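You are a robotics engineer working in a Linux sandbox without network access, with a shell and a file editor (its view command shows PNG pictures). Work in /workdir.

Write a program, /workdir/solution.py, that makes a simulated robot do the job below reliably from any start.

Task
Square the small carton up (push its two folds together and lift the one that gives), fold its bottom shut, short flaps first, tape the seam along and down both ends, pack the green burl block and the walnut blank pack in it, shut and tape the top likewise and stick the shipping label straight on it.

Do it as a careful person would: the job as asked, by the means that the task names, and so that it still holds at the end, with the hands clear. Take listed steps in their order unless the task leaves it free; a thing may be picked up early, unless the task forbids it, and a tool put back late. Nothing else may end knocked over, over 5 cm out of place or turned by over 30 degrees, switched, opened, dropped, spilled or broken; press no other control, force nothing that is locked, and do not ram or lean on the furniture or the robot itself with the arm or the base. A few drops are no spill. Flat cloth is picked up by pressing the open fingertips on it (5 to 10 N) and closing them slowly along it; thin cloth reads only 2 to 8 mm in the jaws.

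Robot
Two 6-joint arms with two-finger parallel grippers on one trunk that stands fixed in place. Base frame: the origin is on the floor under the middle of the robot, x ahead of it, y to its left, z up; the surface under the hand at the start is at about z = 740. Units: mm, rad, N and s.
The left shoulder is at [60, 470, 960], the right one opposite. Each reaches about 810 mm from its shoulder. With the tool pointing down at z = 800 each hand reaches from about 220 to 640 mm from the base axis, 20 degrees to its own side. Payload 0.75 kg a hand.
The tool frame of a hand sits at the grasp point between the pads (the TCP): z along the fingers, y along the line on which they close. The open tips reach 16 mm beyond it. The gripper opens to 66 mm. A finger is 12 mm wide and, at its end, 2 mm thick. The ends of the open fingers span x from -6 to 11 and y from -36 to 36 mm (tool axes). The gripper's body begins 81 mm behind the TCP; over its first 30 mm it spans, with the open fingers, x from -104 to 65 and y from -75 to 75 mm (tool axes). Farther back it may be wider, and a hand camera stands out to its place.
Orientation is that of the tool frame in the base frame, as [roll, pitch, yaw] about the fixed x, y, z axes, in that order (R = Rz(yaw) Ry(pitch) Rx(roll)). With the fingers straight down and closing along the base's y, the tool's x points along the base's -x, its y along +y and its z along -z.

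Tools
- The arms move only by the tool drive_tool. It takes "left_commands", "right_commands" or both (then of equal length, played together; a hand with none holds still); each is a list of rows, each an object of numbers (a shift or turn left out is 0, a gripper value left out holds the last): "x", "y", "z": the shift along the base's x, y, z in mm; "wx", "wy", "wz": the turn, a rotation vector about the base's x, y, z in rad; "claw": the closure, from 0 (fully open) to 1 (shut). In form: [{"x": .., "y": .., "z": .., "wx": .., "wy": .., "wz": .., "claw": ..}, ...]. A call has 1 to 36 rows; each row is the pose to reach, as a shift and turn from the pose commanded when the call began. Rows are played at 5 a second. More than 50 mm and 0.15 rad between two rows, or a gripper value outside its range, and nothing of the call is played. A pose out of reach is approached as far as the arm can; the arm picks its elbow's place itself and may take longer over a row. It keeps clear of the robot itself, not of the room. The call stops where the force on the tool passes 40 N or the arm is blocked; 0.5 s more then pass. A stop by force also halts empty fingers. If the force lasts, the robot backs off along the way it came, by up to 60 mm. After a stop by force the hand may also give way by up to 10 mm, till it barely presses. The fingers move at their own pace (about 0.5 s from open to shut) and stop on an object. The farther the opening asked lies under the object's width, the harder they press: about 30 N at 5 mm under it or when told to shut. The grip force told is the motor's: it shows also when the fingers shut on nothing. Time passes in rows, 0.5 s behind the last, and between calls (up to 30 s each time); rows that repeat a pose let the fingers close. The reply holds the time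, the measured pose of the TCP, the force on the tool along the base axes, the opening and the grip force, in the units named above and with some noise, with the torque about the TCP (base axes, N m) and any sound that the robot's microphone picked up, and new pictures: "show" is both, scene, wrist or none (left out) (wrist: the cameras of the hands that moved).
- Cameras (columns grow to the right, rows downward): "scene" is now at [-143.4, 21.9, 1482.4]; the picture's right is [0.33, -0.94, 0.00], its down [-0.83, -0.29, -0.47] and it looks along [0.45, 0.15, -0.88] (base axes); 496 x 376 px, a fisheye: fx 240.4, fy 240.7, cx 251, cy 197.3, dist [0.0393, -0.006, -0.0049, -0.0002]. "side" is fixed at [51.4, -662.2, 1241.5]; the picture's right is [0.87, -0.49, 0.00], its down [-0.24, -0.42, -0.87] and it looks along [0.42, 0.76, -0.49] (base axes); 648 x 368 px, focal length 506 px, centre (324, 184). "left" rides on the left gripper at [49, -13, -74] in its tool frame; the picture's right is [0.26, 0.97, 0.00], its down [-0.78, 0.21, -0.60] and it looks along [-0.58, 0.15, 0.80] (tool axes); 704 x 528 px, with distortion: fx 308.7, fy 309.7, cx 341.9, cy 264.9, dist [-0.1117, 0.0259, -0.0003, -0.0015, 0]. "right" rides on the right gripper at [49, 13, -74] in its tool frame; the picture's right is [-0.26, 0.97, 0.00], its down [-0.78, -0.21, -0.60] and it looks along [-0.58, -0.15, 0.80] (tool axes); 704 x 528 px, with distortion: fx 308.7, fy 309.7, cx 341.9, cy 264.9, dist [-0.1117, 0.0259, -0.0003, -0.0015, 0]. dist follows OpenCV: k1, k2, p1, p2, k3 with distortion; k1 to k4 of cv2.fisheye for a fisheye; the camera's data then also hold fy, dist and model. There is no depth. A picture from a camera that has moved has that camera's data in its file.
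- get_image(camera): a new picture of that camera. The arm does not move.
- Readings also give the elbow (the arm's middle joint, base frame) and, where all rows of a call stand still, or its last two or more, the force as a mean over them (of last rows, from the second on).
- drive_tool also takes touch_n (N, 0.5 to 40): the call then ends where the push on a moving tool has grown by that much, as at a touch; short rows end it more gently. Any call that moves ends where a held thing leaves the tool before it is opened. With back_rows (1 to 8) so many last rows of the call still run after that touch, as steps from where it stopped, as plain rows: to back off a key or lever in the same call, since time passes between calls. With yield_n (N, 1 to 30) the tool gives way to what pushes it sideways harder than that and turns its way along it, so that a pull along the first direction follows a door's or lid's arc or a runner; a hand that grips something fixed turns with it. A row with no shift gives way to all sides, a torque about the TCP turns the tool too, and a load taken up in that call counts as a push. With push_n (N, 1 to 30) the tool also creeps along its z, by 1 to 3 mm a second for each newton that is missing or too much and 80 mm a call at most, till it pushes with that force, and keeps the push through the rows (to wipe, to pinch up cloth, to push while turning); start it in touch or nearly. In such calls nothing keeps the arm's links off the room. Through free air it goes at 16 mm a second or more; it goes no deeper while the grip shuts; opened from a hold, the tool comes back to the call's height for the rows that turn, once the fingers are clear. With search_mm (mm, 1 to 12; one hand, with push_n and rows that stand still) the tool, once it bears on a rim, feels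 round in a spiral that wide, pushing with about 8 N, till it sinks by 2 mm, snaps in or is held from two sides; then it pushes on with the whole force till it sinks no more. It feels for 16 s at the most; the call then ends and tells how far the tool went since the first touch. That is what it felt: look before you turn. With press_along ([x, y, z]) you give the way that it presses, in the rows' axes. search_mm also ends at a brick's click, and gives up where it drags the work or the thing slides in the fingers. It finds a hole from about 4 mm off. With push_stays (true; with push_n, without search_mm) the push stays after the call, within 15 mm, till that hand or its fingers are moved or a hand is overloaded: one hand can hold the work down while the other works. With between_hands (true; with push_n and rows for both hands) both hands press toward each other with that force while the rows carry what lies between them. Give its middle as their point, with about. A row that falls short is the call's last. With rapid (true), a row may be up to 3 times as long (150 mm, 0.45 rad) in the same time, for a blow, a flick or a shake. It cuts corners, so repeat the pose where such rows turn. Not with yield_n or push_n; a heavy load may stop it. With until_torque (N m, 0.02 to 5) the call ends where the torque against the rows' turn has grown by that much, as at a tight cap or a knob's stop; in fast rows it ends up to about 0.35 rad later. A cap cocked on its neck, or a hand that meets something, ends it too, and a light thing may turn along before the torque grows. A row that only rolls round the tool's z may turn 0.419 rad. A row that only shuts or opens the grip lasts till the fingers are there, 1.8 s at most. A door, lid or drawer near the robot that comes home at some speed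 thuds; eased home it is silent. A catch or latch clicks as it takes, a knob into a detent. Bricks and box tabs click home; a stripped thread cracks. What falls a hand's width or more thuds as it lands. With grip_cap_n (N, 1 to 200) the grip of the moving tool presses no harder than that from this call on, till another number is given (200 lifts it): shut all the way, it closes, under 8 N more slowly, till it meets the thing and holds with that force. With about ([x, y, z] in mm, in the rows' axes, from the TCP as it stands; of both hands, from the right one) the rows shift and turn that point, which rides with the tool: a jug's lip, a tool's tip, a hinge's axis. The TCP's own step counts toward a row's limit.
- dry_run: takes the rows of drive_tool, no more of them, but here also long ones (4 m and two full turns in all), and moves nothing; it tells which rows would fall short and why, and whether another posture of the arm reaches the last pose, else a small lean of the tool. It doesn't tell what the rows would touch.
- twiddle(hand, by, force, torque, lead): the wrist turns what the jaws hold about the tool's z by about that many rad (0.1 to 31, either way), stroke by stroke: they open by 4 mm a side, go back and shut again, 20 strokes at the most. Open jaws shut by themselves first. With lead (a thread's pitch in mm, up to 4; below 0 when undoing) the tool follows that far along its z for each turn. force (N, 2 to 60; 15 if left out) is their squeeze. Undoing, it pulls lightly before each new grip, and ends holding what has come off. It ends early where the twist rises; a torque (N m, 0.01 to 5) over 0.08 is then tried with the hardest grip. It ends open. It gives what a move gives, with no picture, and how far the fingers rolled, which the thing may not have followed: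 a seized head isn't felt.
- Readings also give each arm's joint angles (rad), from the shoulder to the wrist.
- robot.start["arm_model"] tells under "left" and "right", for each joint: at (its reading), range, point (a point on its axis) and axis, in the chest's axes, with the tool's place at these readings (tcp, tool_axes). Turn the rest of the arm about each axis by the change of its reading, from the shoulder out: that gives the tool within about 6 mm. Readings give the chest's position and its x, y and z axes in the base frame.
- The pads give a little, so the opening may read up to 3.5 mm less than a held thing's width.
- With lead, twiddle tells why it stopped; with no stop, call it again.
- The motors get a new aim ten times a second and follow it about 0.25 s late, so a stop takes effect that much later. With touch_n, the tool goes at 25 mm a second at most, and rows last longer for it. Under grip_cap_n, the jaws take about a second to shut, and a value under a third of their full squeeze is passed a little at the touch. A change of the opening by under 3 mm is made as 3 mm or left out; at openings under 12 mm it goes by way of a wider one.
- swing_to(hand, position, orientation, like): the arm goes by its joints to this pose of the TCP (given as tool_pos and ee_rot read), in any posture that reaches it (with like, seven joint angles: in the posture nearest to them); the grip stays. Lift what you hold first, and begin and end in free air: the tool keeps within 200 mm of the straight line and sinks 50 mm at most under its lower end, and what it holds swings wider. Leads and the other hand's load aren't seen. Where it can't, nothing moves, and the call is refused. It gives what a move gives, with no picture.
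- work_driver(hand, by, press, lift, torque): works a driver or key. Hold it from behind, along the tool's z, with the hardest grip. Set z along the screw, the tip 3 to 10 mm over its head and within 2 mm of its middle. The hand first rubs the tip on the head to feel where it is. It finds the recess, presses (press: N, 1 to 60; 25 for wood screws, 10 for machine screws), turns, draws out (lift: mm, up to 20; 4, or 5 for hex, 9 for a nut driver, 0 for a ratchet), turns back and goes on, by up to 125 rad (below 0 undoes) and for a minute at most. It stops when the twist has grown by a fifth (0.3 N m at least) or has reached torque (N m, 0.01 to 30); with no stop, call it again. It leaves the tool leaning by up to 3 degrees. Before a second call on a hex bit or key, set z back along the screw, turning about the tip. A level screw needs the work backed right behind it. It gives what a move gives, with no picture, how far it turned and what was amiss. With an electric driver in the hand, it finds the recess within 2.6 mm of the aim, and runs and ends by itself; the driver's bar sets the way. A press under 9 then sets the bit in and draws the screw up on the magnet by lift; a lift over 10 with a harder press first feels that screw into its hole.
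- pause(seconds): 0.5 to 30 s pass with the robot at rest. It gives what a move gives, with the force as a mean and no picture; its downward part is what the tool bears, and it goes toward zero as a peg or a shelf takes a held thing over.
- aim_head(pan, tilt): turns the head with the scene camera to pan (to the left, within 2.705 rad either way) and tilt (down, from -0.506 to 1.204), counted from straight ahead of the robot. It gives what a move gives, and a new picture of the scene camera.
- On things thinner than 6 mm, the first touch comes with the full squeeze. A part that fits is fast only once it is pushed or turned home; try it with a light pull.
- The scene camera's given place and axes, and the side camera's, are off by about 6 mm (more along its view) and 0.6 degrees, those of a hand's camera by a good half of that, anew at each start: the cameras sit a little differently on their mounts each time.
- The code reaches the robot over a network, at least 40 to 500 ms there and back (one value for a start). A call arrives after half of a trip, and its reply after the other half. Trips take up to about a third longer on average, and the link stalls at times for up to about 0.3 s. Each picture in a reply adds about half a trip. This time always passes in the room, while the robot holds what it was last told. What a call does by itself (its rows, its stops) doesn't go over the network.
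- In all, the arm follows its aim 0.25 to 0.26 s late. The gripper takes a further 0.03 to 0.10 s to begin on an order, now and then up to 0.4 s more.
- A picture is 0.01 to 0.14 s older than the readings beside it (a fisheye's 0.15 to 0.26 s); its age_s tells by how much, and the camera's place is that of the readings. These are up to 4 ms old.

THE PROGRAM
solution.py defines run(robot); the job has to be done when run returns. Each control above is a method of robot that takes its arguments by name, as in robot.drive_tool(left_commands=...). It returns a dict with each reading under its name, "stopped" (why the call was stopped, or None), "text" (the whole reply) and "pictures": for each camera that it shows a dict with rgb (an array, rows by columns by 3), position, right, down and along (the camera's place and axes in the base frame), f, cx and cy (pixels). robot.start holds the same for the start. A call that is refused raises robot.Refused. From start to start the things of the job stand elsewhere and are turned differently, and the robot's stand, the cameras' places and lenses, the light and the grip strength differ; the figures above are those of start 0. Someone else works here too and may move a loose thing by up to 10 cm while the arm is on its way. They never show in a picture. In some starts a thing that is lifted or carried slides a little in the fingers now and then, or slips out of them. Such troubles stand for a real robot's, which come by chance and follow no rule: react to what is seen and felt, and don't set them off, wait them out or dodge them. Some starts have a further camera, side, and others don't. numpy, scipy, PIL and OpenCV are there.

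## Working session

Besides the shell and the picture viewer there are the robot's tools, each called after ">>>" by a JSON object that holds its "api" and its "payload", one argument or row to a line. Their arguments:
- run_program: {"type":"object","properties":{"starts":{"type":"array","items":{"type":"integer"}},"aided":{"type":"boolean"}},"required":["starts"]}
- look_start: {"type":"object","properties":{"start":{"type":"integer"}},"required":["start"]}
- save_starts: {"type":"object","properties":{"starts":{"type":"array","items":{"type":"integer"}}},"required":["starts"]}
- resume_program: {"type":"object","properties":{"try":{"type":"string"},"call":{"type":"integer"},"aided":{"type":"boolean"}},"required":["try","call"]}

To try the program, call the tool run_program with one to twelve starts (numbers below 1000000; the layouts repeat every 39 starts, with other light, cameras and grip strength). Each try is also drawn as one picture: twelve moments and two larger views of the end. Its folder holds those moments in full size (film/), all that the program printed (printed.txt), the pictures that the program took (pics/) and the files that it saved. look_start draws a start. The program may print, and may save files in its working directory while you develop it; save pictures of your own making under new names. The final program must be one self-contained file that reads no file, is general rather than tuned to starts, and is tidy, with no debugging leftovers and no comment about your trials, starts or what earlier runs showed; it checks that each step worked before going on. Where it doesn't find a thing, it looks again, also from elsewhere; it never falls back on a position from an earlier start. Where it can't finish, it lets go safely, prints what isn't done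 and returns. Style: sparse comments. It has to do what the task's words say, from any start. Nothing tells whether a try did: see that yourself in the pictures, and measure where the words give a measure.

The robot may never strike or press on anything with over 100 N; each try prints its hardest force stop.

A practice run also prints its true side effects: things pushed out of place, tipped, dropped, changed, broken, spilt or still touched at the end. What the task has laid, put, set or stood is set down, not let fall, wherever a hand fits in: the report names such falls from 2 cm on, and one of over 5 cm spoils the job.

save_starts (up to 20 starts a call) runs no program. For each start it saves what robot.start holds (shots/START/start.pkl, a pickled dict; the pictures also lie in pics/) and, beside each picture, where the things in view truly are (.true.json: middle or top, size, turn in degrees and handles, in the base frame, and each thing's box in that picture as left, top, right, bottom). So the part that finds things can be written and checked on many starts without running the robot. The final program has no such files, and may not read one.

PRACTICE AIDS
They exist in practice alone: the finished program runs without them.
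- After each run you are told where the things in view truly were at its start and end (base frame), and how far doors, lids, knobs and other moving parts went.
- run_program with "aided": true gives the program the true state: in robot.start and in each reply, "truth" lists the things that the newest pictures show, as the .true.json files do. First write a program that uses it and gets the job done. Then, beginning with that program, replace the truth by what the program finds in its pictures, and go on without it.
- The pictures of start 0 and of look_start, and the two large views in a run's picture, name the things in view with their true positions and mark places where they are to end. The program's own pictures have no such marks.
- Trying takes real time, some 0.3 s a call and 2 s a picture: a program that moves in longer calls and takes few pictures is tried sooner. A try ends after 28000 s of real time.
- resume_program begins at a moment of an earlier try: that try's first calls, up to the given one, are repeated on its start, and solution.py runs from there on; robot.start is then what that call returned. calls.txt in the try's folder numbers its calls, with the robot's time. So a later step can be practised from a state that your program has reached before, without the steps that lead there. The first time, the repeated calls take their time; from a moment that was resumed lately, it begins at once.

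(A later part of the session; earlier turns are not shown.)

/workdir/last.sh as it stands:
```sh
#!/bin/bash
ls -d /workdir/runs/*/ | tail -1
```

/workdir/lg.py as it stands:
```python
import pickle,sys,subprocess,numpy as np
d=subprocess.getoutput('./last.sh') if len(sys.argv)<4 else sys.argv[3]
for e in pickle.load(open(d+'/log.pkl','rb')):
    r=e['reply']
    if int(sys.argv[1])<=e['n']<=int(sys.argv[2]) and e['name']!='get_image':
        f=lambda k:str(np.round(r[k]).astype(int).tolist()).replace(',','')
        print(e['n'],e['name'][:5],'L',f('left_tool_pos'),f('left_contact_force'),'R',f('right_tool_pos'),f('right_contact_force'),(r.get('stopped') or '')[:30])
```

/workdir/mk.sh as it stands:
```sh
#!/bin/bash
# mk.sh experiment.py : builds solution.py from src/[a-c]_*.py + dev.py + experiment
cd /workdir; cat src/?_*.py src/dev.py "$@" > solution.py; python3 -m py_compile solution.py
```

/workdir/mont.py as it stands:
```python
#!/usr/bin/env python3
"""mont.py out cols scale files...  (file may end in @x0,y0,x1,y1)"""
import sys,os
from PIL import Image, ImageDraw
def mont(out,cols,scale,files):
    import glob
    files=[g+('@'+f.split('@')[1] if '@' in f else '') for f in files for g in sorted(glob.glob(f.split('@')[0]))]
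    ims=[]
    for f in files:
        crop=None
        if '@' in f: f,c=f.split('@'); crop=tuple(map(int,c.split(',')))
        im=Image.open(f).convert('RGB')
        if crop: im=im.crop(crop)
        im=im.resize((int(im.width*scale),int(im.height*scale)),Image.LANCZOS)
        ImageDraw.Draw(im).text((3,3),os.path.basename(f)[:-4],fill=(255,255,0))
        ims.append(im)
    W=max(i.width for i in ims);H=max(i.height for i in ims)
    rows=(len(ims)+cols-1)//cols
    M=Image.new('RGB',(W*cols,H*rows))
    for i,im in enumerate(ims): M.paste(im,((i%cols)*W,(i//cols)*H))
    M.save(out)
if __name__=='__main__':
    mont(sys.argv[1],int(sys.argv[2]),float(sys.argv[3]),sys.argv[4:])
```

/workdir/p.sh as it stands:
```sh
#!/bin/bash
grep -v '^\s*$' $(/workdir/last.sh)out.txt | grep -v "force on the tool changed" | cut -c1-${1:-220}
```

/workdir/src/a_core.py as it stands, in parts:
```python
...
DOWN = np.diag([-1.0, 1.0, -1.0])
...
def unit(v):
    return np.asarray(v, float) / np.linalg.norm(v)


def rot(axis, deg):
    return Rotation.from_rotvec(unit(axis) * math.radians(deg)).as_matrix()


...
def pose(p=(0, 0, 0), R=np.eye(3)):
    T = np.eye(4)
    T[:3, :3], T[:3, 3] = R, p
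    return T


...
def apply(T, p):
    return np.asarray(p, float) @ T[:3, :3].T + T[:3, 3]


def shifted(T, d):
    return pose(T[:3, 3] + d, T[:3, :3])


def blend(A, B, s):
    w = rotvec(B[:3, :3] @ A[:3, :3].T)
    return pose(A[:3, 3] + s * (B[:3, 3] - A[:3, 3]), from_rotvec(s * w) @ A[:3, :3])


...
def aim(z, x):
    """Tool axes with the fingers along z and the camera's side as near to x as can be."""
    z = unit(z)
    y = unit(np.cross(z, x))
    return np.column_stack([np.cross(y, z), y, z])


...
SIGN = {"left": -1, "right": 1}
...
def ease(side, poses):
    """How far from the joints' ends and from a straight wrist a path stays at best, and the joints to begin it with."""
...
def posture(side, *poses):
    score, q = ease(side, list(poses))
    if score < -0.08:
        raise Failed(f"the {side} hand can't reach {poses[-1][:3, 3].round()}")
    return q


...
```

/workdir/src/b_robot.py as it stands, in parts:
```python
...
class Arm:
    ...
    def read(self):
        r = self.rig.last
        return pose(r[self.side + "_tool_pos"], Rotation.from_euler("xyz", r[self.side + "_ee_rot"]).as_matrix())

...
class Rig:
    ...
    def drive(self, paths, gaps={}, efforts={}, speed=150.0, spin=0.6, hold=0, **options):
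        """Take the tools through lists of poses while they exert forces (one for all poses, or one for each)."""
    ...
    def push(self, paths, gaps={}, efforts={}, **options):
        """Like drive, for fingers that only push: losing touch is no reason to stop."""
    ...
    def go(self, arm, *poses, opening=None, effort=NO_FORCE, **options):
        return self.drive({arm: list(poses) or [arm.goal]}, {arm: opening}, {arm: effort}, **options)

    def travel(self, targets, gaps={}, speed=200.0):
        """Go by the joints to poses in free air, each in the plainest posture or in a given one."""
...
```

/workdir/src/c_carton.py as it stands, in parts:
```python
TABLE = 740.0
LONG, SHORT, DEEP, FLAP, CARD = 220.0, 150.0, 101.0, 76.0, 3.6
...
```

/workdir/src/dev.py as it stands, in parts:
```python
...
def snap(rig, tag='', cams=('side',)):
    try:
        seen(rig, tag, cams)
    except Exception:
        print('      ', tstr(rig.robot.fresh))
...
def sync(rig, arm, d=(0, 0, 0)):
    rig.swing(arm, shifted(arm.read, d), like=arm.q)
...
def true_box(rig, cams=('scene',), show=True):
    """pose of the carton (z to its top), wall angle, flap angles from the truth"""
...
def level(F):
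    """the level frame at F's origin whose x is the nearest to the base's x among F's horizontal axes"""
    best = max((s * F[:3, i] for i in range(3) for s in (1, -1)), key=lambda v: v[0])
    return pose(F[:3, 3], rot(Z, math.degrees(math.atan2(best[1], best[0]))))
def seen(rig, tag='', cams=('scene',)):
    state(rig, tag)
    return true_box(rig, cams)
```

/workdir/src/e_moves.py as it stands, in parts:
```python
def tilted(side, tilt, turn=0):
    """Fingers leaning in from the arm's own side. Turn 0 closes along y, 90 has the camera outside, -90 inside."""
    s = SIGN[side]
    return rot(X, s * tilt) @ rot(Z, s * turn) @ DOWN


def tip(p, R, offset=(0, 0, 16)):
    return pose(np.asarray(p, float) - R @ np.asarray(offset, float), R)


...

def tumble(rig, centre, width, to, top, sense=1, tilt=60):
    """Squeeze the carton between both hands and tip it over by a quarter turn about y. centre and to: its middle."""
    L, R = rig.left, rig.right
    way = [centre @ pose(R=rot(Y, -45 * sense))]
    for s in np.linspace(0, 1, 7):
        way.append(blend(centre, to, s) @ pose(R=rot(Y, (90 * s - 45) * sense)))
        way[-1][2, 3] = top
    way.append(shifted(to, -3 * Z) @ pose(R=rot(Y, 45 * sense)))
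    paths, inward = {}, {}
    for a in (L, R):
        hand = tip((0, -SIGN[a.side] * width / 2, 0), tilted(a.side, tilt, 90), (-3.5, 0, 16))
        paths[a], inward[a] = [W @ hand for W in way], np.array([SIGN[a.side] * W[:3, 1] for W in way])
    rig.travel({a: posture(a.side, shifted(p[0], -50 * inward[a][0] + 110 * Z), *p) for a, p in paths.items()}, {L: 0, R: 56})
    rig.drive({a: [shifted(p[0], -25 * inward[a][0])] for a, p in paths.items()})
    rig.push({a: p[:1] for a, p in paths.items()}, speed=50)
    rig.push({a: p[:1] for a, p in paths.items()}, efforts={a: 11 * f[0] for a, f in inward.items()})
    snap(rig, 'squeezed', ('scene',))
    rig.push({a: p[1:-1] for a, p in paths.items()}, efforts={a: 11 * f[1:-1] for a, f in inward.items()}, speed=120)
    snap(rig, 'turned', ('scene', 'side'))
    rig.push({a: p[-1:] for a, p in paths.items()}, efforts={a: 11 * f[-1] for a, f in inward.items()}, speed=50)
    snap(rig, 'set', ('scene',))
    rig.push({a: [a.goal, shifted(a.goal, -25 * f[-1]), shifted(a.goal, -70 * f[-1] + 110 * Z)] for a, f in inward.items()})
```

View /workdir/v/a.png

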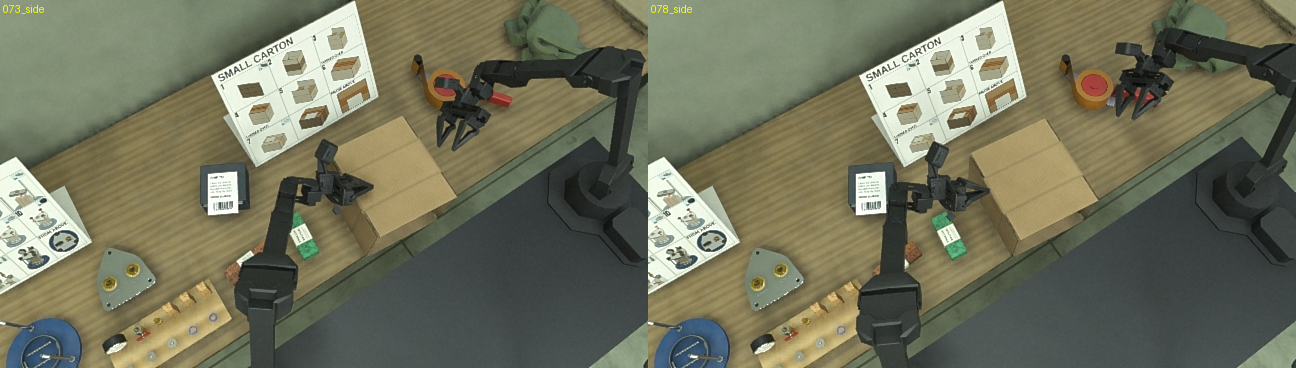

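```bash
cd /workdir; d=$(./last.sh); ls $d/film; python3 lg.py 5 9; python3 mont.py v/a.png 3 2.0 "$d/film/0[4-9]*.png@200,100,440,280"
```

```text
00_61s.png
01_67s.png
02_74s.png
03_78s.png
04_81s.png
05_88s.png
06_93s.png
07_98s.png
08_98s.png
09_101s.png
10_104s.png
11_104s.png
5 drive L [349 79 822] [-1 1 2] R [384 -228 824] [-1 0 1] 
6 drive L [351 54 821] [0 1 1] R [382 -204 822] [-2 -1 1] 
7 drive L [350 53 822] [-2 8 1] R [380 -201 822] [0 -8 1] 
9 drive L [358 6 909] [-2 1 1] R [366 -226 909] [-2 0 0] 
```

View /workdir/v/a.png

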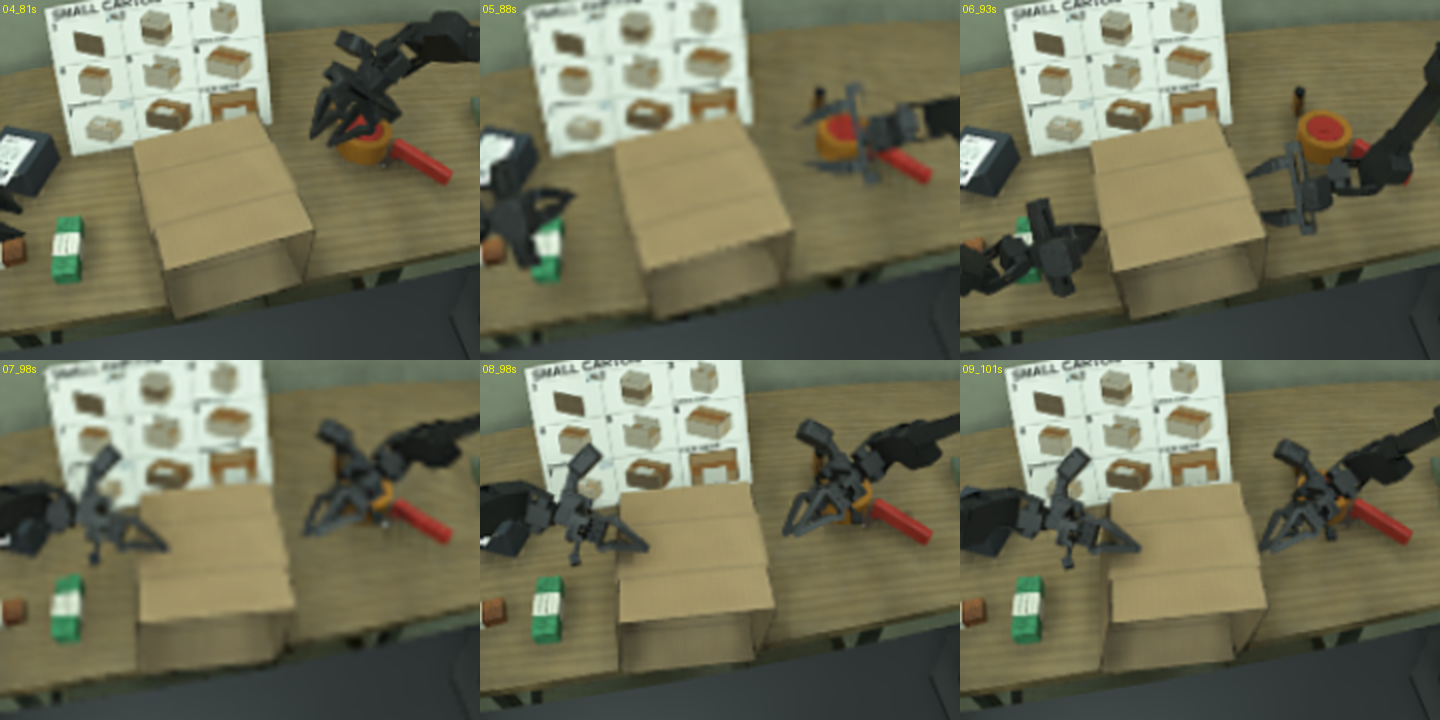

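```bash
cd /workdir; cat > ex/h6.py <<'E'
def experiment(rig):
    L, R = rig.left, rig.right
    sync(rig, L); sync(rig, R)
    F, ang = seen(rig, 'rest')
    centre = level(F); width = LONG + 2 * CARD
    def P(z, a): return {h: shifted(centre, z * Z) @ pose(R=rot(Y, a - 45)) @ tip((0, -SIGN[h.side] * width / 2, 0), tilted(h.side, 60, 90), (-3.5, 0, 16)) for h in (L, R)}
    inw = {a: SIGN[a.side] * centre[:3, 1] for a in (L, R)}
    rig.travel({a: posture(a.side, shifted(p, -50 * inw[a] + 110 * Z), p, P(85, 45)[a], P(85, 90)[a]) for a, p in P(0, 0).items()}, {L: 0, R: 56})
    rig.drive({a: [shifted(p, -25 * inw[a])] for a, p in P(0, 0).items()})
    rig.push({a: [p] for a, p in P(0, 0).items()}, speed=50)
    for z, an in ((0, 0), (15, 0), (40, 0), (85, 0), (85, 20), (85, 45), (85, 70), (85, 90), (45, 90)):
        rig.push({a: [p] for a, p in P(z, an).items()}, efforts={a: 11 * inw[a] for a in inw}, speed=100)
        seen(rig, 'z%d a%d' % (z, an))
E
./mk.sh ex/h6.py
```

```text
(no output)
```

>>> {"api": "resume_program", "payload": {
  "try": "038_start32",
  "call": 45,
  "aided": true
}}

```text
start 32: the program ran to its end; ended at 107 s after 24 calls; force stops 0; side effects: ship carton right is still touched; ship carton back is still touched; picture: runs/040_start32/film.png
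truly, at the start (base frame, mm): small carton middle [417.0, -20.0, 742.0], turned -84.0 degrees; green burl block middle [390.0, 190.0, 757.0], turned -5.0 degrees; small carton inside top [373.0, -24.0, 818.0], turned -84.0 degrees; walnut blank pack middle [404.0, 340.0, 751.0], turned 96.0 degrees; shipping label middle [584.0, 305.0, 815.0], turned -118.0 degrees; small carton front bottom flap middle [329.0, -29.0, 742.0], turned to 0.0 degrees (shut 90.0, open 0.0); small carton left bottom flap middle [329.0, 6.0, 748.0], turned to 0.0 degrees (shut 90.0, open 0.0); small carton back bottom flap middle [345.0, -178.0, 751.0], turned to 0.0 degrees (shut 90.0, open 0.0); small carton left wall middle [413.0, 15.0, 748.0], turned to 2.0 degrees (shut 90.0, open 0.0); maple pen blank middle [397.0, 465.0, 785.0], turned -90.0 degrees; small carton back wall middle [433.0, -169.0, 751.0], turned to 178.0 degrees (shut 90.0, open 0.0); maple pen blank middle [397.0, 510.0, 785.0], turned -90.0 degrees; label feeder middle [607.0, 292.0, 777.0], turned -118.0 degrees; blue sealing ring middle [331.0, 481.0, 767.0], turned -90.0 degrees; small carton left top flap middle [498.0, 24.0, 748.0], turned to 0.0 degrees (shut 90.0, open 0.0); small carton front top flap middle [505.0, -10.0, 742.0], turned to 0.0 degrees (shut 90.0, open 0.0)
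truly, at the end (base frame, mm): green burl block middle [390.0, 190.0, 757.0], turned -5.0 degrees; small carton inside top [316.0, -162.0, 818.0], turned -93.0 degrees; walnut blank pack middle [404.0, 340.0, 751.0], turned 96.0 degrees; shipping label middle [584.0, 305.0, 815.0], turned -118.0 degrees; small carton right wall middle [358.0, -222.0, 798.0], turned to 135.0 degrees (shut 90.0, open 0.0); small carton left wall middle [368.0, 0.0, 795.0], turned to 135.0 degrees (shut 90.0, open 0.0); small carton back wall middle [365.0, -58.0, 851.0], turned to 45.0 degrees (shut 90.0, open 0.0); small carton right top flap middle [443.0, -226.0, 798.0], turned to 0.2 degrees (shut 90.0, open 0.0); small carton left bottom flap middle [283.0, 4.0, 795.0], turned to 0.0 degrees (shut 90.0, open 0.0); small carton left top flap middle [453.0, -4.0, 795.0], turned to -0.0 degrees (shut 90.0, open 0.0); small carton right bottom flap middle [273.0, -219.0, 798.0], turned to -0.0 degrees (shut 90.0, open 0.0); small carton back bottom flap middle [277.0, -54.0, 851.0], turned to 0.1 degrees (shut 90.0, open 0.0); small carton back top flap middle [454.0, -62.0, 851.0], turned to -0.1 degrees (shut 90.0, open 0.0); small carton front bottom flap middle [272.0, -160.0, 742.0], turned to 0.0 degrees (shut 90.0, open 0.0); red tape gun middle [510.0, -426.0, 769.0], turned 36.0 degrees; label feeder middle [607.0, 292.0, 777.0], turned -118.0 degrees
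truly, parts that move: small carton front bottom flap turns from 90 (shut) to 0 (open) degrees: 0 at the start, 0 to 0.1 on the way, 0 at the end; small carton left bottom flap turns from 90 (shut) to 0 (open) degrees: 0 at the start, 0 to 0 on the way, 0 at the end; small carton back bottom flap turns from 90 (shut) to 0 (open) degrees: 0 at the start, 0 to 0.1 on the way, 0.1 at the end; small carton left wall turns from 90 (shut) to 0 (open) degrees: 2 at the start, 2 to 135 on the way, 135 at the end; small carton back wall turns from 90 (shut) to 0 (open) degrees: 178 at the start, 45 to 178 on the way, 45 at the end; small carton left top flap turns from 90 (shut) to 0 (open) degrees: 0 at the start, 0 to 0 on the way, -0 at the end; small carton front top flap turns from 90 (shut) to 0 (open) degrees: 0 at the start, 0 to 0 on the way, 0 at the end; small carton right wall turns from 90 (shut) to 0 (open) degrees: 88.1 at the start, 88.1 to 135 on the way, 135 at the end
```

```bash
cd /workdir; ./p.sh | sed 's/bot .*//'
```

```text
[2 t=80] rest | L p[326 224 929] e[0 0 0] F[ 0 -1 -1] g40 | R p[ 390 -249  946] e[0 0 0] F[0 0 0] g40
      box [368 -74 819] x [-11  99   0] z [99 11  0] ang 88.1 
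[7 t=92] z0 a0 | L p[350  53 821] e[ 1 -1 -1] F[-3  9  0] g0 | R p[ 380 -201  821] e[ 1  1 -1] F[ 0 -8  0] g56
      box [364 -68 819] x [ -6 100   0] z [100   6   0] ang 91.9 
[9 t=94] z15 a0 | L p[350  53 831] e[ 0 -1 -6] F[ 1  6 -3] g0 | R p[ 378 -201  835] e[-1  2 -2] F[ 2 -7 -2] g56
      box [365 -68 818] x [ -4 100   0] z [100   4   0] ang 93.5 
[11 t=96] z40 a0 | L p[348  54 855] e[-1 -1 -7] F[ 1  7 -3] g0 | R p[ 376 -200  860] e[-3  2 -2] F[ 2 -8 -1] g56
      box [366 -70 818] x [ -3 100   0] z [100   3   0] ang 94.8 
[13 t=97] z85 a0 | L p[348  53 902] e[-2 -1 -5] F[ 1  6 -2] g0 | R p[ 373 -197  905] e[-6  5 -2] F[ 0 -7 -2] g56
      box [375 -72 827] x [ 8 99  8] z [100  -8   0] ang 97.3 
[15 t=99] z85 a20 | L p[345  47 907] e[-6 -8 -1] F[ 0  2 -2] g0 | R p[ 370 -191  908] e[-10  11   0] F[-1 -3 -1] g56
      box [374 -81 843] x [ 9 97 23] z [100 -10   0] ang 111.3 
[17 t=101] z85 a45 | L p[344  44 914] e[ -9 -11   5] F[-3  1  0] g0 | R p[ 372 -189  911] e[-10  13   2] F[-2  0  1] g56
      box [361 -87 818] x [  2 100   0] z [100  -2   0] ang 95.0 
[19 t=103] z85 a70 | L p[346  44 912] e[-10 -11   4] F[-2  1  1] g0 | R p[ 377 -186  915] e[-7 16  7] F[-1  0  4] g55
      box [361 -77 817] x [  2 100   0] z [100  -2   0] ang 102.9 
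[21 t=105] z85 a90 | L p[347  45 910] e[-10 -10   3] F[-2  1  1] g0 | R p[ 380 -184  919] e[-5 17 12] F[-1  1 10] g54
      box [361 -77 817] x [  2 100   0] z [100  -2   0] ang 102.9 
[23 t=106] z45 a90 | L p[352  47 872] e[-4 -8  5] F[-1  0  0] g0 | R p[ 382 -182  880] e[-3 19 13] F[-1  0 12] g54
      box [ 363 -111  796] x [  5 100   0] z [100  -5   0] ang 135.0 
```

```bash
cd /workdir; cat > ex/h6.py <<'E'
def experiment(rig):
    L, R = rig.left, rig.right
    sync(rig, L); sync(rig, R)
    width = LONG + 2 * CARD
    first = True
    for tilt, eff, gl in ((60, 17, 0), (60, 24, 0), (40, 17, 0), (78, 17, 0), (78, 17, 40)):
        F, ang = true_box(rig, show=False)
        centre = level(F)
        def P(z, a=45): return {h: shifted(centre, (z + 10) * Z) @ pose(R=rot(Y, a - 45)) @ tip((0, -SIGN[h.side] * width / 2, 0), tilted(h.side, tilt, 90), (-3.5, 0, 16)) for h in (L, R)}
        inw = {a: SIGN[a.side] * centre[:3, 1] for a in (L, R)}
        if first: rig.travel({a: posture(a.side, shifted(p, -50 * inw[a] + 110 * Z), p) for a, p in P(0).items()}, {L: 0, R: 56})
        first = False
        rig.drive({a: [shifted(p, -25 * inw[a])] for a, p in P(0).items()}, {L: gl, R: 56})
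        rig.push({a: [p] for a, p in P(0).items()}, speed=50)
        for z in (0, 30, 0):
            rig.push({a: [p] for a, p in P(z).items()}, efforts={a: eff * inw[a] for a in inw}, speed=100)
            if z: seen(rig, 'tilt%d eff%d z%d' % (tilt, eff, z))
        rig.push({a: [shifted(p, -25 * inw[a])] for a, p in P(0).items()})
E
./mk.sh ex/h6.py
```

```text
(no output)
```

>>> {"api": "resume_program", "payload": {
  "try": "038_start32",
  "call": 45,
  "aided": true
}}

```text
start 32: the program ran to its end; ended at 135 s after 43 calls; force stops 0; side effects: none; picture: runs/041_start32/film.png
truly, at the start (base frame, mm): small carton middle [417.0, -20.0, 742.0], turned -84.0 degrees; green burl block middle [390.0, 190.0, 757.0], turned -5.0 degrees; small carton inside top [373.0, -24.0, 818.0], turned -84.0 degrees; walnut blank pack middle [404.0, 340.0, 751.0], turned 96.0 degrees; shipping label middle [584.0, 305.0, 815.0], turned -118.0 degrees; small carton front bottom flap middle [329.0, -29.0, 742.0], turned to 0.0 degrees (shut 90.0, open 0.0); small carton left bottom flap middle [329.0, 6.0, 748.0], turned to 0.0 degrees (shut 90.0, open 0.0); small carton back bottom flap middle [345.0, -178.0, 751.0], turned to 0.0 degrees (shut 90.0, open 0.0); small carton left wall middle [413.0, 15.0, 748.0], turned to 2.0 degrees (shut 90.0, open 0.0); maple pen blank middle [397.0, 465.0, 785.0], turned -90.0 degrees; small carton back wall middle [433.0, -169.0, 751.0], turned to 178.0 degrees (shut 90.0, open 0.0); maple pen blank middle [397.0, 510.0, 785.0], turned -90.0 degrees; label feeder middle [607.0, 292.0, 777.0], turned -118.0 degrees; blue sealing ring middle [331.0, 481.0, 767.0], turned -90.0 degrees; small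 carton left top flap middle [498.0, 24.0, 748.0], turned to 0.0 degrees (shut 90.0, open 0.0); small carton front top flap middle [505.0, -10.0, 742.0], turned to 0.0 degrees (shut 90.0, open 0.0)
truly, at the end (base frame, mm): small carton middle [335.0, -1.0, 742.0], turned -81.0 degrees; green burl block middle [390.0, 190.0, 757.0], turned -5.0 degrees; small carton inside top [291.0, -8.0, 818.0], turned -81.0 degrees; walnut blank pack middle [404.0, 340.0, 751.0], turned 96.0 degrees; shipping label middle [584.0, 305.0, 815.0], turned -118.0 degrees; small carton left wall middle [321.0, 94.0, 817.0], turned to 77.7 degrees (shut 90.0, open 0.0); small carton right wall middle [355.0, -127.0, 817.0], turned to 77.7 degrees (shut 90.0, open 0.0); small carton left top flap middle [405.0, 107.0, 817.0], turned to 0.0 degrees (shut 90.0, open 0.0); small carton right bottom flap middle [271.0, -139.0, 817.0], turned to 1.3 degrees (shut 90.0, open 0.0); small carton right top flap middle [439.0, -114.0, 816.0], turned to 0.6 degrees (shut 90.0, open 0.0); small carton left bottom flap middle [237.0, 81.0, 817.0], turned to 0.0 degrees (shut 90.0, open 0.0); small carton back wall middle [340.0, -33.0, 892.0], turned to 102.3 degrees (shut 90.0, open 0.0); small carton front top flap middle [423.0, 12.0, 742.0], turned to 0.4 degrees (shut 90.0, open 0.0); small carton back bottom flap middle [252.0, -46.0, 892.0], turned to 0.0 degrees (shut 90.0, open 0.0); small carton back top flap middle [428.0, -19.0, 892.0], turned to -0.1 degrees (shut 90.0, open 0.0); small carton front bottom flap middle [247.0, -15.0, 742.0], turned to 0.3 degrees (shut 90.0, open 0.0)
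truly, parts that move: small carton front bottom flap turns from 90 (shut) to 0 (open) degrees: 0 at the start, 0 to 0.3 on the way, 0.3 at the end; small carton left bottom flap turns from 90 (shut) to 0 (open) degrees: 0 at the start, 0 to 0 on the way, 0 at the end; small carton back bottom flap turns from 90 (shut) to 0 (open) degrees: 0 at the start, 0 to 0 on the way, 0 at the end; small carton left wall turns from 90 (shut) to 0 (open) degrees: 2 at the start, 2 to 88.1 on the way, 77.7 at the end; small carton back wall turns from 90 (shut) to 0 (open) degrees: 178 at the start, 91.9 to 178 on the way, 102.3 at the end; small carton left top flap turns from 90 (shut) to 0 (open) degrees: 0 at the start, 0 to 0 on the way, 0 at the end; small carton front top flap turns from 90 (shut) to 0 (open) degrees: 0 at the start, 0 to 0.4 on the way, 0.4 at the end; small carton right wall turns from 90 (shut) to 0 (open) degrees: 88.1 at the start, 39.7 to 88.1 on the way, 77.7 at the end
```

```bash
cd /workdir; ./p.sh | sed 's/bot .*//'
```

```text
[8 t=94] tilt60 eff17 z30 | L p[340  36 868] e[-13 -19   4] F[ 2  0 -2] g0 | R p[ 368 -183  863] e[-14  19  -1] F[ 2 -1 -3] g56
      box [367 -60 837] x [-14  96 -23] z [99 14  0] ang 52.0 
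[16 t=103] tilt60 eff24 z30 | L p[336  57 860] e[-17 -24   9] F[ 2  0 -2] g0 | R p[ 362 -145  851] e[-25  30  -1] F[ 3  0 -2] g56
      box [345 -47 854] x [ -5  95 -29] z [98 10 16] ang 44.9 
[24 t=113] tilt40 eff17 z30 | L p[330  85 862] e[ -7 -12   6] F[-1  4  0] g0 | R p[ 365 -138  856] e[-11  15  -1] F[ 1 -4 -2] g56
      box [350 -21 838] x [-14  97 -22] z [99 15  0] ang 57.4 
[32 t=123] tilt78 eff17 z30 | L p[333 103 851] e[ 2 -2 -3] F[ 0 12 -3] g0 | R p[ 368 -150  847] e[-2  2 -7] F[  4 -12  -3] g56
      box [348 -21 841] x [-14  99   2] z [99 14 -1] ang 78.9 
[40 t=132] tilt78 eff17 z30 | L p[325 107 853] e[ 0 -2 -4] F[ 0 13 -3] g40 | R p[ 362 -147  850] e[-1  2 -7] F[  4 -12  -2] g56
      box [341 -18 844] x [-15  99   1] z [99 15  0] ang 77.2 
```

```bash
cd /workdir
python3 - <<'E'
s=open('src/e_moves.py').read()
s=s[:s.index("def tumble(")]
s+='''def tumble(rig, start, end, width, top, sense=1, low=0, squeeze=16):
    """Squeeze the carton between both hands and tip it over by a quarter turn about y.

    start and end are level frames midway between the fingertips; low tells at which of them the hands lie flat."""
    L, R = rig.left, rig.right
    way = []
    for s in np.linspace(0, 1, 7):
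        way.append(blend(start, end, s) @ pose(R=rot(Y, 90 * (s - low) * sense)))
    way = way[:1] + [shifted(W, (top - W[2, 3]) * Z) for W in way] + [shifted(way[-1], -3 * Z)]
    paths, inward = {}, {}
    for a in (L, R):
        hand = tip((0, -SIGN[a.side] * width / 2, 0), tilted(a.side, 80, 90))
        paths[a], inward[a] = [W @ hand for W in way], np.array([SIGN[a.side] * W[:3, 1] for W in way])
    rig.travel({a: posture(a.side, shifted(p[0], -50 * inward[a][0] + 110 * Z), *p) for a, p in paths.items()}, {L: 50, R: 50})
    rig.drive({a: [shifted(p[0], -25 * inward[a][0])] for a, p in paths.items()})
    rig.push({a: p[:1] for a, p in paths.items()}, speed=50)
    rig.push({a: p[:1] for a, p in paths.items()}, efforts={a: squeeze * f[0] for a, f in inward.items()})
    snap(rig, 'squeezed', ('scene',))
    rig.push({a: p[1:5] for a, p in paths.items()}, efforts={a: squeeze * f[1:5] for a, f in inward.items()}, speed=120)
    snap(rig, 'half', ('scene',))
    rig.push({a: p[5:-1] for a, p in paths.items()}, efforts={a: squeeze * f[5:-1] for a, f in inward.items()}, speed=120)
    snap(rig, 'turned', ('scene', 'side'))
    rig.push({a: p[-1:] for a, p in paths.items()}, efforts={a: squeeze * f[-1] for a, f in inward.items()}, speed=50)
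    snap(rig, 'set', ('scene',))
    rig.push({a: [a.goal, shifted(a.goal, -25 * f[-1]), shifted(a.goal, -70 * f[-1] + 110 * Z)] for a, f in inward.items()})
'''
open('src/e_moves.py','w').write(s)
E
cat > ex/h5.py <<'E'
def experiment(rig):
    L, R = rig.left, rig.right
    sync(rig, L); sync(rig, R)
    F, ang = seen(rig, 'rest')
    tumble(rig, shifted(level(F), 8 * Z), pose((378, -110, TABLE + DEEP / 2 + FLAP)), LONG + 2 * CARD, TABLE + 172)
    seen(rig, 'stood', ('scene', 'side'))
E
./mk.sh ex/h5.py
```

```text
(no output)
```

>>> {"api": "resume_program", "payload": {
  "try": "038_start32",
  "call": 45,
  "aided": true
}}

```text
start 32: the program ran to its end; ended at 106 s after 18 calls; force stops 0; side effects: none; picture: runs/042_start32/film.png
truly, at the start (base frame, mm): small carton middle [417.0, -20.0, 742.0], turned -84.0 degrees; green burl block middle [390.0, 190.0, 757.0], turned -5.0 degrees; small carton inside top [373.0, -24.0, 818.0], turned -84.0 degrees; walnut blank pack middle [404.0, 340.0, 751.0], turned 96.0 degrees; shipping label middle [584.0, 305.0, 815.0], turned -118.0 degrees; small carton front bottom flap middle [329.0, -29.0, 742.0], turned to 0.0 degrees (shut 90.0, open 0.0); small carton left bottom flap middle [329.0, 6.0, 748.0], turned to 0.0 degrees (shut 90.0, open 0.0); small carton back bottom flap middle [345.0, -178.0, 751.0], turned to 0.0 degrees (shut 90.0, open 0.0); small carton left wall middle [413.0, 15.0, 748.0], turned to 2.0 degrees (shut 90.0, open 0.0); maple pen blank middle [397.0, 465.0, 785.0], turned -90.0 degrees; small carton back wall middle [433.0, -169.0, 751.0], turned to 178.0 degrees (shut 90.0, open 0.0); maple pen blank middle [397.0, 510.0, 785.0], turned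 -90.0 degrees; label feeder middle [607.0, 292.0, 777.0], turned -118.0 degrees; blue sealing ring middle [331.0, 481.0, 767.0], turned -90.0 degrees; small carton left top flap middle [498.0, 24.0, 748.0], turned to 0.0 degrees (shut 90.0, open 0.0); small carton front top flap middle [505.0, -10.0, 742.0], turned to 0.0 degrees (shut 90.0, open 0.0)
truly, at the end (base frame, mm): small carton middle [304.0, -94.0, 866.0], turned -94.0 degrees; green burl block middle [390.0, 190.0, 757.0], turned -5.0 degrees; small carton inside top [380.0, -99.0, 911.0], turned -94.0 degrees; walnut blank pack middle [404.0, 340.0, 751.0], turned 96.0 degrees; shipping label middle [584.0, 305.0, 815.0], turned -118.0 degrees; small carton left bottom flap middle [388.0, 8.0, 951.0], turned to -0.0 degrees (shut 90.0, open 0.0); small carton right bottom flap middle [373.0, -215.0, 951.0], turned to 0.0 degrees (shut 90.0, open 0.0); small carton left wall middle [388.0, 8.0, 866.0], turned to 86.7 degrees (shut 90.0, open 0.0); small carton right wall middle [373.0, -215.0, 866.0], turned to 86.7 degrees (shut 90.0, open 0.0); small carton right top flap middle [373.0, -215.0, 782.0], turned to 0.2 degrees (shut 90.0, open 0.0); small carton left top flap middle [388.0, 8.0, 782.0], turned to 0.0 degrees (shut 90.0, open 0.0); small carton front bottom flap middle [304.0, -94.0, 955.0], turned to 0.1 degrees (shut 90.0, open 0.0); small carton back bottom flap middle [456.0, -113.0, 955.0], turned to 0.0 degrees (shut 90.0, open 0.0); small carton back wall middle [457.0, -113.0, 866.0], turned to 93.3 degrees (shut 90.0, open 0.0); red tape gun middle [510.0, -426.0, 769.0], turned 36.0 degrees; small carton back top flap middle [456.0, -113.0, 778.0], turned to 0.5 degrees (shut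 90.0, open 0.0)
truly, parts that move: small carton front bottom flap turns from 90 (shut) to 0 (open) degrees: 0 at the start, 0 to 0.1 on the way, 0.1 at the end; small carton left bottom flap turns from 90 (shut) to 0 (open) degrees: 0 at the start, 0 to 0 on the way, -0 at the end; small carton back bottom flap turns from 90 (shut) to 0 (open) degrees: 0 at the start, 0 to 0 on the way, 0 at the end; small carton left wall turns from 90 (shut) to 0 (open) degrees: 2 at the start, 2 to 88.1 on the way, 86.7 at the end; small carton back wall turns from 90 (shut) to 0 (open) degrees: 178 at the start, 91.9 to 178 on the way, 93.3 at the end; small carton left top flap turns from 90 (shut) to 0 (open) degrees: 0 at the start, 0 to 0 on the way, 0 at the end; small carton front top flap turns from 90 (shut) to 0 (open) degrees: 0 at the start, 0 to 0.1 on the way, 0.1 at the end; small carton right wall turns from 90 (shut) to 0 (open) degrees: 88.1 at the start, 79.4 to 88.1 on the way, 86.7 at the end
```

```bash
cd /workdir; ./p.sh; d=$(./last.sh); python3 mont.py v/a.png 2 1 "$d/pics/*_side.png"; tail -2 $d/calls.txt
```

```text
[2 t=80] rest | L p[326 224 929] e[0 0 0] F[ 0 -1 -1] g40 | R p[ 390 -250  946] e[0 0 0] F[0 0 0] g40
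      box [368 -74 819] x [-11  99   0] z [99 11  0] ang 88.1 bot 0 0 0 -0 top - 0 -0 0 n11 res 0.7
[7 t=93] squeezed | L p[353  53 827] e[ 0 -2 -2] F[-4 15  1] g50 | R p[ 383 -202  827] e[ 1  0 -3] F[  0 -15   1] g50
      box [367 -72 817] x [-11  99   0] z [99 11  0] ang 79.4 bot 0 0 0 -0 top - 0 -0 0 n11 res 0.6
[9 t=97] half | L p[371  39 911] e[ 3  2 -3] F[-1 15  0] g50 | R p[ 377 -218  912] e[-5  3 -2] F[ -2 -14   0] g50
      box [369 -86 909] x [ -2 100   7] z [ 71   6 -70] ang 85.8 bot 0 0 0 -0 top 0 0 -0 0 n12 res 0.5
[11 t=100] turned | L p[386  24 902] e[  5   4 -10] F[-2 16 -2] g51 | R p[ 380 -236  914] e[-1  3  2] F[  0 -14   3] g50
      box [ 379 -103  912] x [  8 100   6] z [   1    6 -100] ang 87.5 bot 0 0 0 -0 top 0 0 -0 0 n12 res 0.5
[14 t=102] set | L p[388  22 858] e[ 7  3 -5] F[-1 14  0] g50 | R p[ 381 -236  867] e[0 3 3] F[ -3 -12   6] g51
      box [ 381 -104  871] x [  8 100   4] z [   1    4 -100] ang 86.6 bot 0 0 0 -0 top 0 0 0 0 n12 res 0.5
[16 t=105] stood | L p[382  90 964] e[  1   0 -10] F[ 2 -2 -1] g50 | R p[ 381 -309  969] e[ 0  1 -4] F[ 1  0 -2] g50
      box [ 380 -104  866] x [  7 100   0] z [   0    0 -100] ang 86.7 bot 0 -0 0 0 top - 0 0 0 n11 res 0.6
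62 105.2 s get_image
63 105.6 s get_image
```

View /workdir/v/a.png

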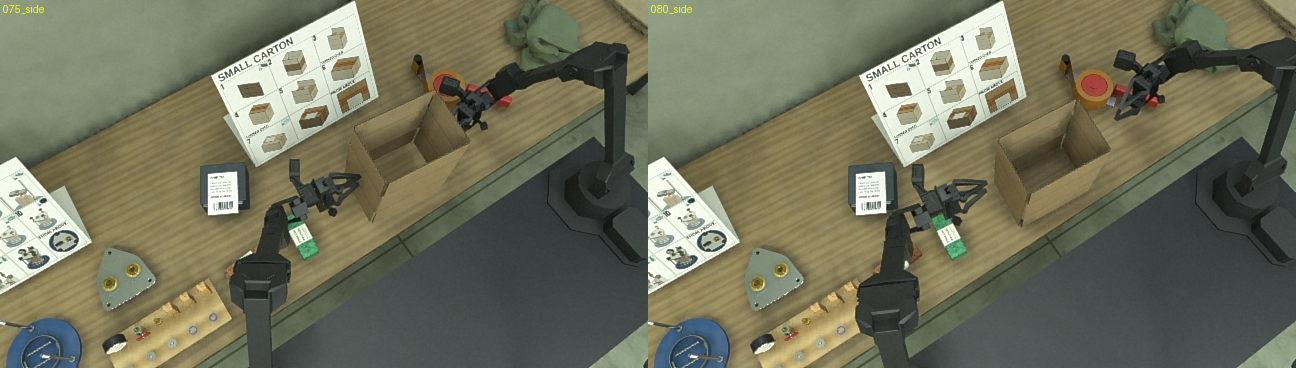

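```bash
cd /workdir
cat >> src/e_moves.py <<'E'


def leaning(toward, tilt, camera=-X):
    """Tool axes with the wrist leaning by tilt toward a level direction."""
    return aim(-(Z * math.cos(math.radians(tilt)) + unit(toward) * math.sin(math.radians(tilt))), camera)


def swivel(rig, A, B):
    """Turn the standing carton from A to B by the long flap on its -y side. The frames lie level with the hinges."""
    R = rig.right
    way = [blend(A, B, s) for s in np.linspace(0, 1, 7)]
    grips = [pose((0, -SHORT / 2 - CARD / 2, 52), rot(Z, turn) @ DOWN) for turn in (0, 180)]
    grip = max(grips, key=lambda G: ease("right", [shifted(A @ G, 60 * Z)] + [W @ G for W in way])[0])
    rig.travel({R: posture("right", shifted(A @ grip, 70 * Z), *(W @ grip for W in way))}, {R: 60})
    rig.go(R, A @ grip, speed=100)
    rig.go(R, opening=0, hold=5, grip_cap_n=20)
    snap(rig, 'gripped', ('scene',))
    rig.go(R, *(shifted(W @ grip, 6 * Z) for W in way), B @ grip, speed=100)
    rig.go(R, opening=50, hold=3)
    rig.go(R, shifted(R.goal, 70 * Z))


def on_flap(B, out, deg, r, side=0.0):
    """A point on the outer face of the flap that stands on the wall facing out, when it is folded in by deg."""
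    long = abs(out[1]) > 0.5
    b = math.radians(deg)
    hinge = out * (SHORT if long else LONG) / 2 - Z * (0 if long else CARD)
    up, face = Z * math.cos(b) - out * math.sin(b), out * math.cos(b) + Z * math.sin(b)
    return apply(B, hinge + up * r + face * CARD + side * (X if long else Y))


def spread_flaps(rig, B, angle=100):
    paths = {}
    for a in (rig.left, rig.right):
        out = -SIGN[a.side] * Y
        R = B[:3, :3] @ tilted(a.side, 25)
        points = [apply(B, out * 48 + Z * 120), apply(B, out * 48 + Z * 55)]
        points += [on_flap(B, out, 6 - t, 55) for t in np.linspace(20, angle, 5)] + [apply(B, out * 120 + Z * 100)]
        paths[a] = [tip(p, R) for p in points]
    rig.travel({a: posture(a.side, *p) for a, p in paths.items()}, {a: 0 for a in paths})
    rig.push({a: p[1:-1] for a, p in paths.items()}, speed=80, hold=3)
    snap(rig, 'spread', ('scene',))
    rig.push({a: p[-1:] for a, p in paths.items()})


def fold_short_flaps(rig, B):
    L, R = rig.left, rig.right
    paths = {}
    for a, out, toward, tilt in ((L, -X, Y - 0.6 * X, 26), (R, X, -Y, 18)):
        axes = B[:3, :3] @ leaning(toward, tilt)
        points = [on_flap(B, out, 0, 115) + B[:3, :3] @ out * 25, on_flap(B, out, 0, 55) + B[:3, :3] @ out * 25]
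        points += [on_flap(B, out, t, r) for t, r in ((0, 55), (25, 55), (50, 55), (75, 52), (100, 48), (120, 45), (140, 45))]
        paths[a] = [tip(p, axes) for p in points]
    rig.travel({a: posture(a.side, *p) for a, p in paths.items()}, {a: 0 for a in paths})
    rig.push({a: p[1:5] for a, p in paths.items()}, speed=80)
    snap(rig, 'short50', ('scene',))
    rig.push({a: p[5:] for a, p in paths.items()}, speed=80, hold=3)
    snap(rig, 'short140', ('scene', 'side'))
    rig.push({a: [shifted(p[-1], 140 * Z - SIGN[a.side] * 40 * Y)] for a, p in paths.items()})
E
cat >> src/dev.py <<'E'
def rim(F, near=X):
    """level frame at the upper hinges, x along the seam"""
    x = F[:3, 0] * np.sign(F[:3, 0] @ near)
    return pose(F[:3, 3] + Z * DEEP / 2, rot(Z, math.degrees(math.atan2(x[1], x[0]))))
E
cat > ex/h7.py <<'E'
def experiment(rig):
    L, R = rig.left, rig.right
    sync(rig, L); sync(rig, R)
    rig.go(L, shifted(L.goal, 60 * Y + 60 * Z))
    rig.go(R, shifted(R.goal, -20 * Y + 110 * Z))
    F, ang = seen(rig, 'stood')
    A = rim(F, -Y)
    swivel(rig, A, pose((370, -100, A[2, 3])))
    F, ang = seen(rig, 'yawed')
    spread_flaps(rig, rim(F))
    F, ang = seen(rig, 'flared', ('scene', 'side'))
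    fold_short_flaps(rig, rim(F))
    F, ang = seen(rig, 'shorts', ('scene', 'side'))
E
./mk.sh ex/h7.py
```

```text
(no output)
```

>>> {"api": "resume_program", "payload": {
  "try": "042_start32",
  "call": 63,
  "aided": true
}}

```text
start 32: the program ran to its end; ended at 144 s after 19 calls; force stops 0; side effects: none; picture: runs/043_start32/film.png
truly, at the start (base frame, mm): small carton middle [417.0, -20.0, 742.0], turned -84.0 degrees; green burl block middle [390.0, 190.0, 757.0], turned -5.0 degrees; small carton inside top [373.0, -24.0, 818.0], turned -84.0 degrees; walnut blank pack middle [404.0, 340.0, 751.0], turned 96.0 degrees; shipping label middle [584.0, 305.0, 815.0], turned -118.0 degrees; small carton front bottom flap middle [329.0, -29.0, 742.0], turned to 0.0 degrees (shut 90.0, open 0.0); small carton left bottom flap middle [329.0, 6.0, 748.0], turned to 0.0 degrees (shut 90.0, open 0.0); small carton back bottom flap middle [345.0, -178.0, 751.0], turned to 0.0 degrees (shut 90.0, open 0.0); small carton left wall middle [413.0, 15.0, 748.0], turned to 2.0 degrees (shut 90.0, open 0.0); maple pen blank middle [397.0, 465.0, 785.0], turned -90.0 degrees; small carton back wall middle [433.0, -169.0, 751.0], turned to 178.0 degrees (shut 90.0, open 0.0); maple pen blank middle [397.0, 510.0, 785.0], turned -90.0 degrees; label feeder middle [607.0, 292.0, 777.0], turned -118.0 degrees; blue sealing ring middle [331.0, 481.0, 767.0], turned -90.0 degrees; small carton left top flap middle [498.0, 24.0, 748.0], turned to 0.0 degrees (shut 90.0, open 0.0); small carton front top flap middle [505.0, -10.0, 742.0], turned to 0.0 degrees (shut 90.0, open 0.0)
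truly, at the end (base frame, mm): small carton middle [373.0, -166.0, 866.0], turned -2.0 degrees; green burl block middle [390.0, 190.0, 757.0], turned -5.0 degrees; small carton inside top [376.0, -90.0, 911.0], turned -2.0 degrees; walnut blank pack middle [404.0, 340.0, 751.0], turned 96.0 degrees; shipping label middle [584.0, 305.0, 815.0], turned -118.0 degrees; small carton back bottom flap middle [390.0, 14.0, 944.0], turned to -45.6 degrees (shut 90.0, open 0.0); small carton front bottom flap middle [372.0, -196.0, 942.0], turned to -49.9 degrees (shut 90.0, open 0.0); small carton back wall middle [389.0, -14.0, 866.0], turned to 93.8 degrees (shut 90.0, open 0.0); small carton left bottom flap middle [269.0, -85.0, 951.0], turned to 0.0 degrees (shut 90.0, open 0.0); small carton right bottom flap middle [493.0, -95.0, 951.0], turned to -0.0 degrees (shut 90.0, open 0.0); small carton left wall middle [269.0, -85.0, 866.0], turned to 86.2 degrees (shut 90.0, open 0.0); small carton right wall middle [493.0, -94.0, 866.0], turned to 86.2 degrees (shut 90.0, open 0.0); small carton back top flap middle [389.0, -14.0, 778.0], turned to 1.3 degrees (shut 90.0, open 0.0); small carton front top flap middle [373.0, -166.0, 778.0], turned to 0.2 degrees (shut 90.0, open 0.0); small carton left top flap middle [269.0, -85.0, 782.0], turned to 0.0 degrees (shut 90.0, open 0.0); small carton right top flap middle [492.0, -95.0, 782.0], turned to 0.2 degrees (shut 90.0, open 0.0)
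truly, parts that move: small carton front bottom flap turns from 90 (shut) to 0 (open) degrees: 0 at the start, -95.5 to 0.1 on the way, -49.9 at the end; small carton left bottom flap turns from 90 (shut) to 0 (open) degrees: 0 at the start, 0 to 0 on the way, 0 at the end; small carton back bottom flap turns from 90 (shut) to 0 (open) degrees: 0 at the start, -88.2 to 0 on the way, -45.6 at the end; small carton left wall turns from 90 (shut) to 0 (open) degrees: 2 at the start, 2 to 88.1 on the way, 86.2 at the end; small carton back wall turns from 90 (shut) to 0 (open) degrees: 178 at the start, 91.9 to 178 on the way, 93.8 at the end; small carton left top flap turns from 90 (shut) to 0 (open) degrees: 0 at the start, 0 to 0 on the way, 0 at the end; small carton front top flap turns from 90 (shut) to 0 (open) degrees: 0 at the start, 0 to 0.2 on the way, 0.2 at the end; small carton right wall turns from 90 (shut) to 0 (open) degrees: 88.1 at the start, 79.4 to 88.1 on the way, 86.2 at the end
```

```bash
cd /workdir; ./p.sh; d=$(./last.sh); python3 mont.py v/a.png 3 1.3 "$d/pics/*_side.png@230,0,630,300"; tail -2 $d/calls.txt
```

```text
[4 t=111] stood | L p[ 382  150 1018] e[ 1  0 -5] F[ 1 -2 -2] g50 | R p[ 381 -328 1076] e[ 0  0 -4] F[ 0  0 -2] g50
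      box [ 380 -104  866] x [  7 100   0] z [   0    0 -100] ang 86.7 bot 0 -0 0 0 top - 0 - 0 n10 res 0.6
[8 t=122] gripped | L p[ 382  150 1018] e[ 1  0 -5] F[ 3 -2 -2] g50 | R p[304 -99 967] e[ 0  0 -2] F[ 0 -1  4] g3
      box [ 378 -105  867] x [  8 100   0] z [   1    0 -100] ang 86.6 bot -1 -0 0 0 top 0 0 0 0 n12 res 0.8
[12 t=131] yawed | L p[ 382  150 1018] e[ 1  0 -5] F[ 3  0 -1] g50 | R p[ 371 -178 1032] e[ 1 -1 -7] F[-1  0 -2] g50
      box [384 -96 866] x [-100    2    0] z [   0    0 -100] ang 83.9 bot -0 0 0 -0 top 0 0 0 0 n12 res 0.6
[15 t=142] spread | L p[380  32 931] e[-7 -8  7] F[-2 -2  7] g0 | R p[ 378 -226  928] e[-2  6  5] F[-1  2  6] g0
      box [381 -92 867] x [-100    4    0] z [   0    0 -100] ang 86.2 bot -96 0 -88 -0 top 0 0 1 0 n12 res 2.1
[17 t=144] flared | L p[ 386   31 1018] e[ -1   1 -13] F[ 0  0 -1] g0 | R p[ 380 -224 1027] e[ 0 -1 -4] F[1 0 0] g0
      box [381 -90 867] x [-100    4    0] z [   0    0 -100] ang 86.2 bot -50 0 -46 -0 top 0 0 1 0 n12 res 1.8
Traceback (most recent call last):
  File "solution.py", line 642, in run
    experiment(rig)
    ~~~~~~~~~~^^^^^
  File "solution.py", line 729, in experiment
    fold_short_flaps(rig, rim(F))
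    ~~~~~~~~~~~~~~~~^^^^^^^^^^^^^
  File "solution.py", line 582, in fold_short_flaps
    rig.travel({a: posture(a.side, *p) for a, p in paths.items()}, {a: 0 for a in paths})
                   ~~~~~~~^^^^^^^^^^^^
  File "solution.py", line 155, in posture
    raise Failed(f"the {side} hand can't reach {poses[-1][:3, 3].round()}")
<run_path>.Failed: the right hand can't reach [459. -98. 897.]
81 143.8 s get_image
82 144.2 s get_image
```

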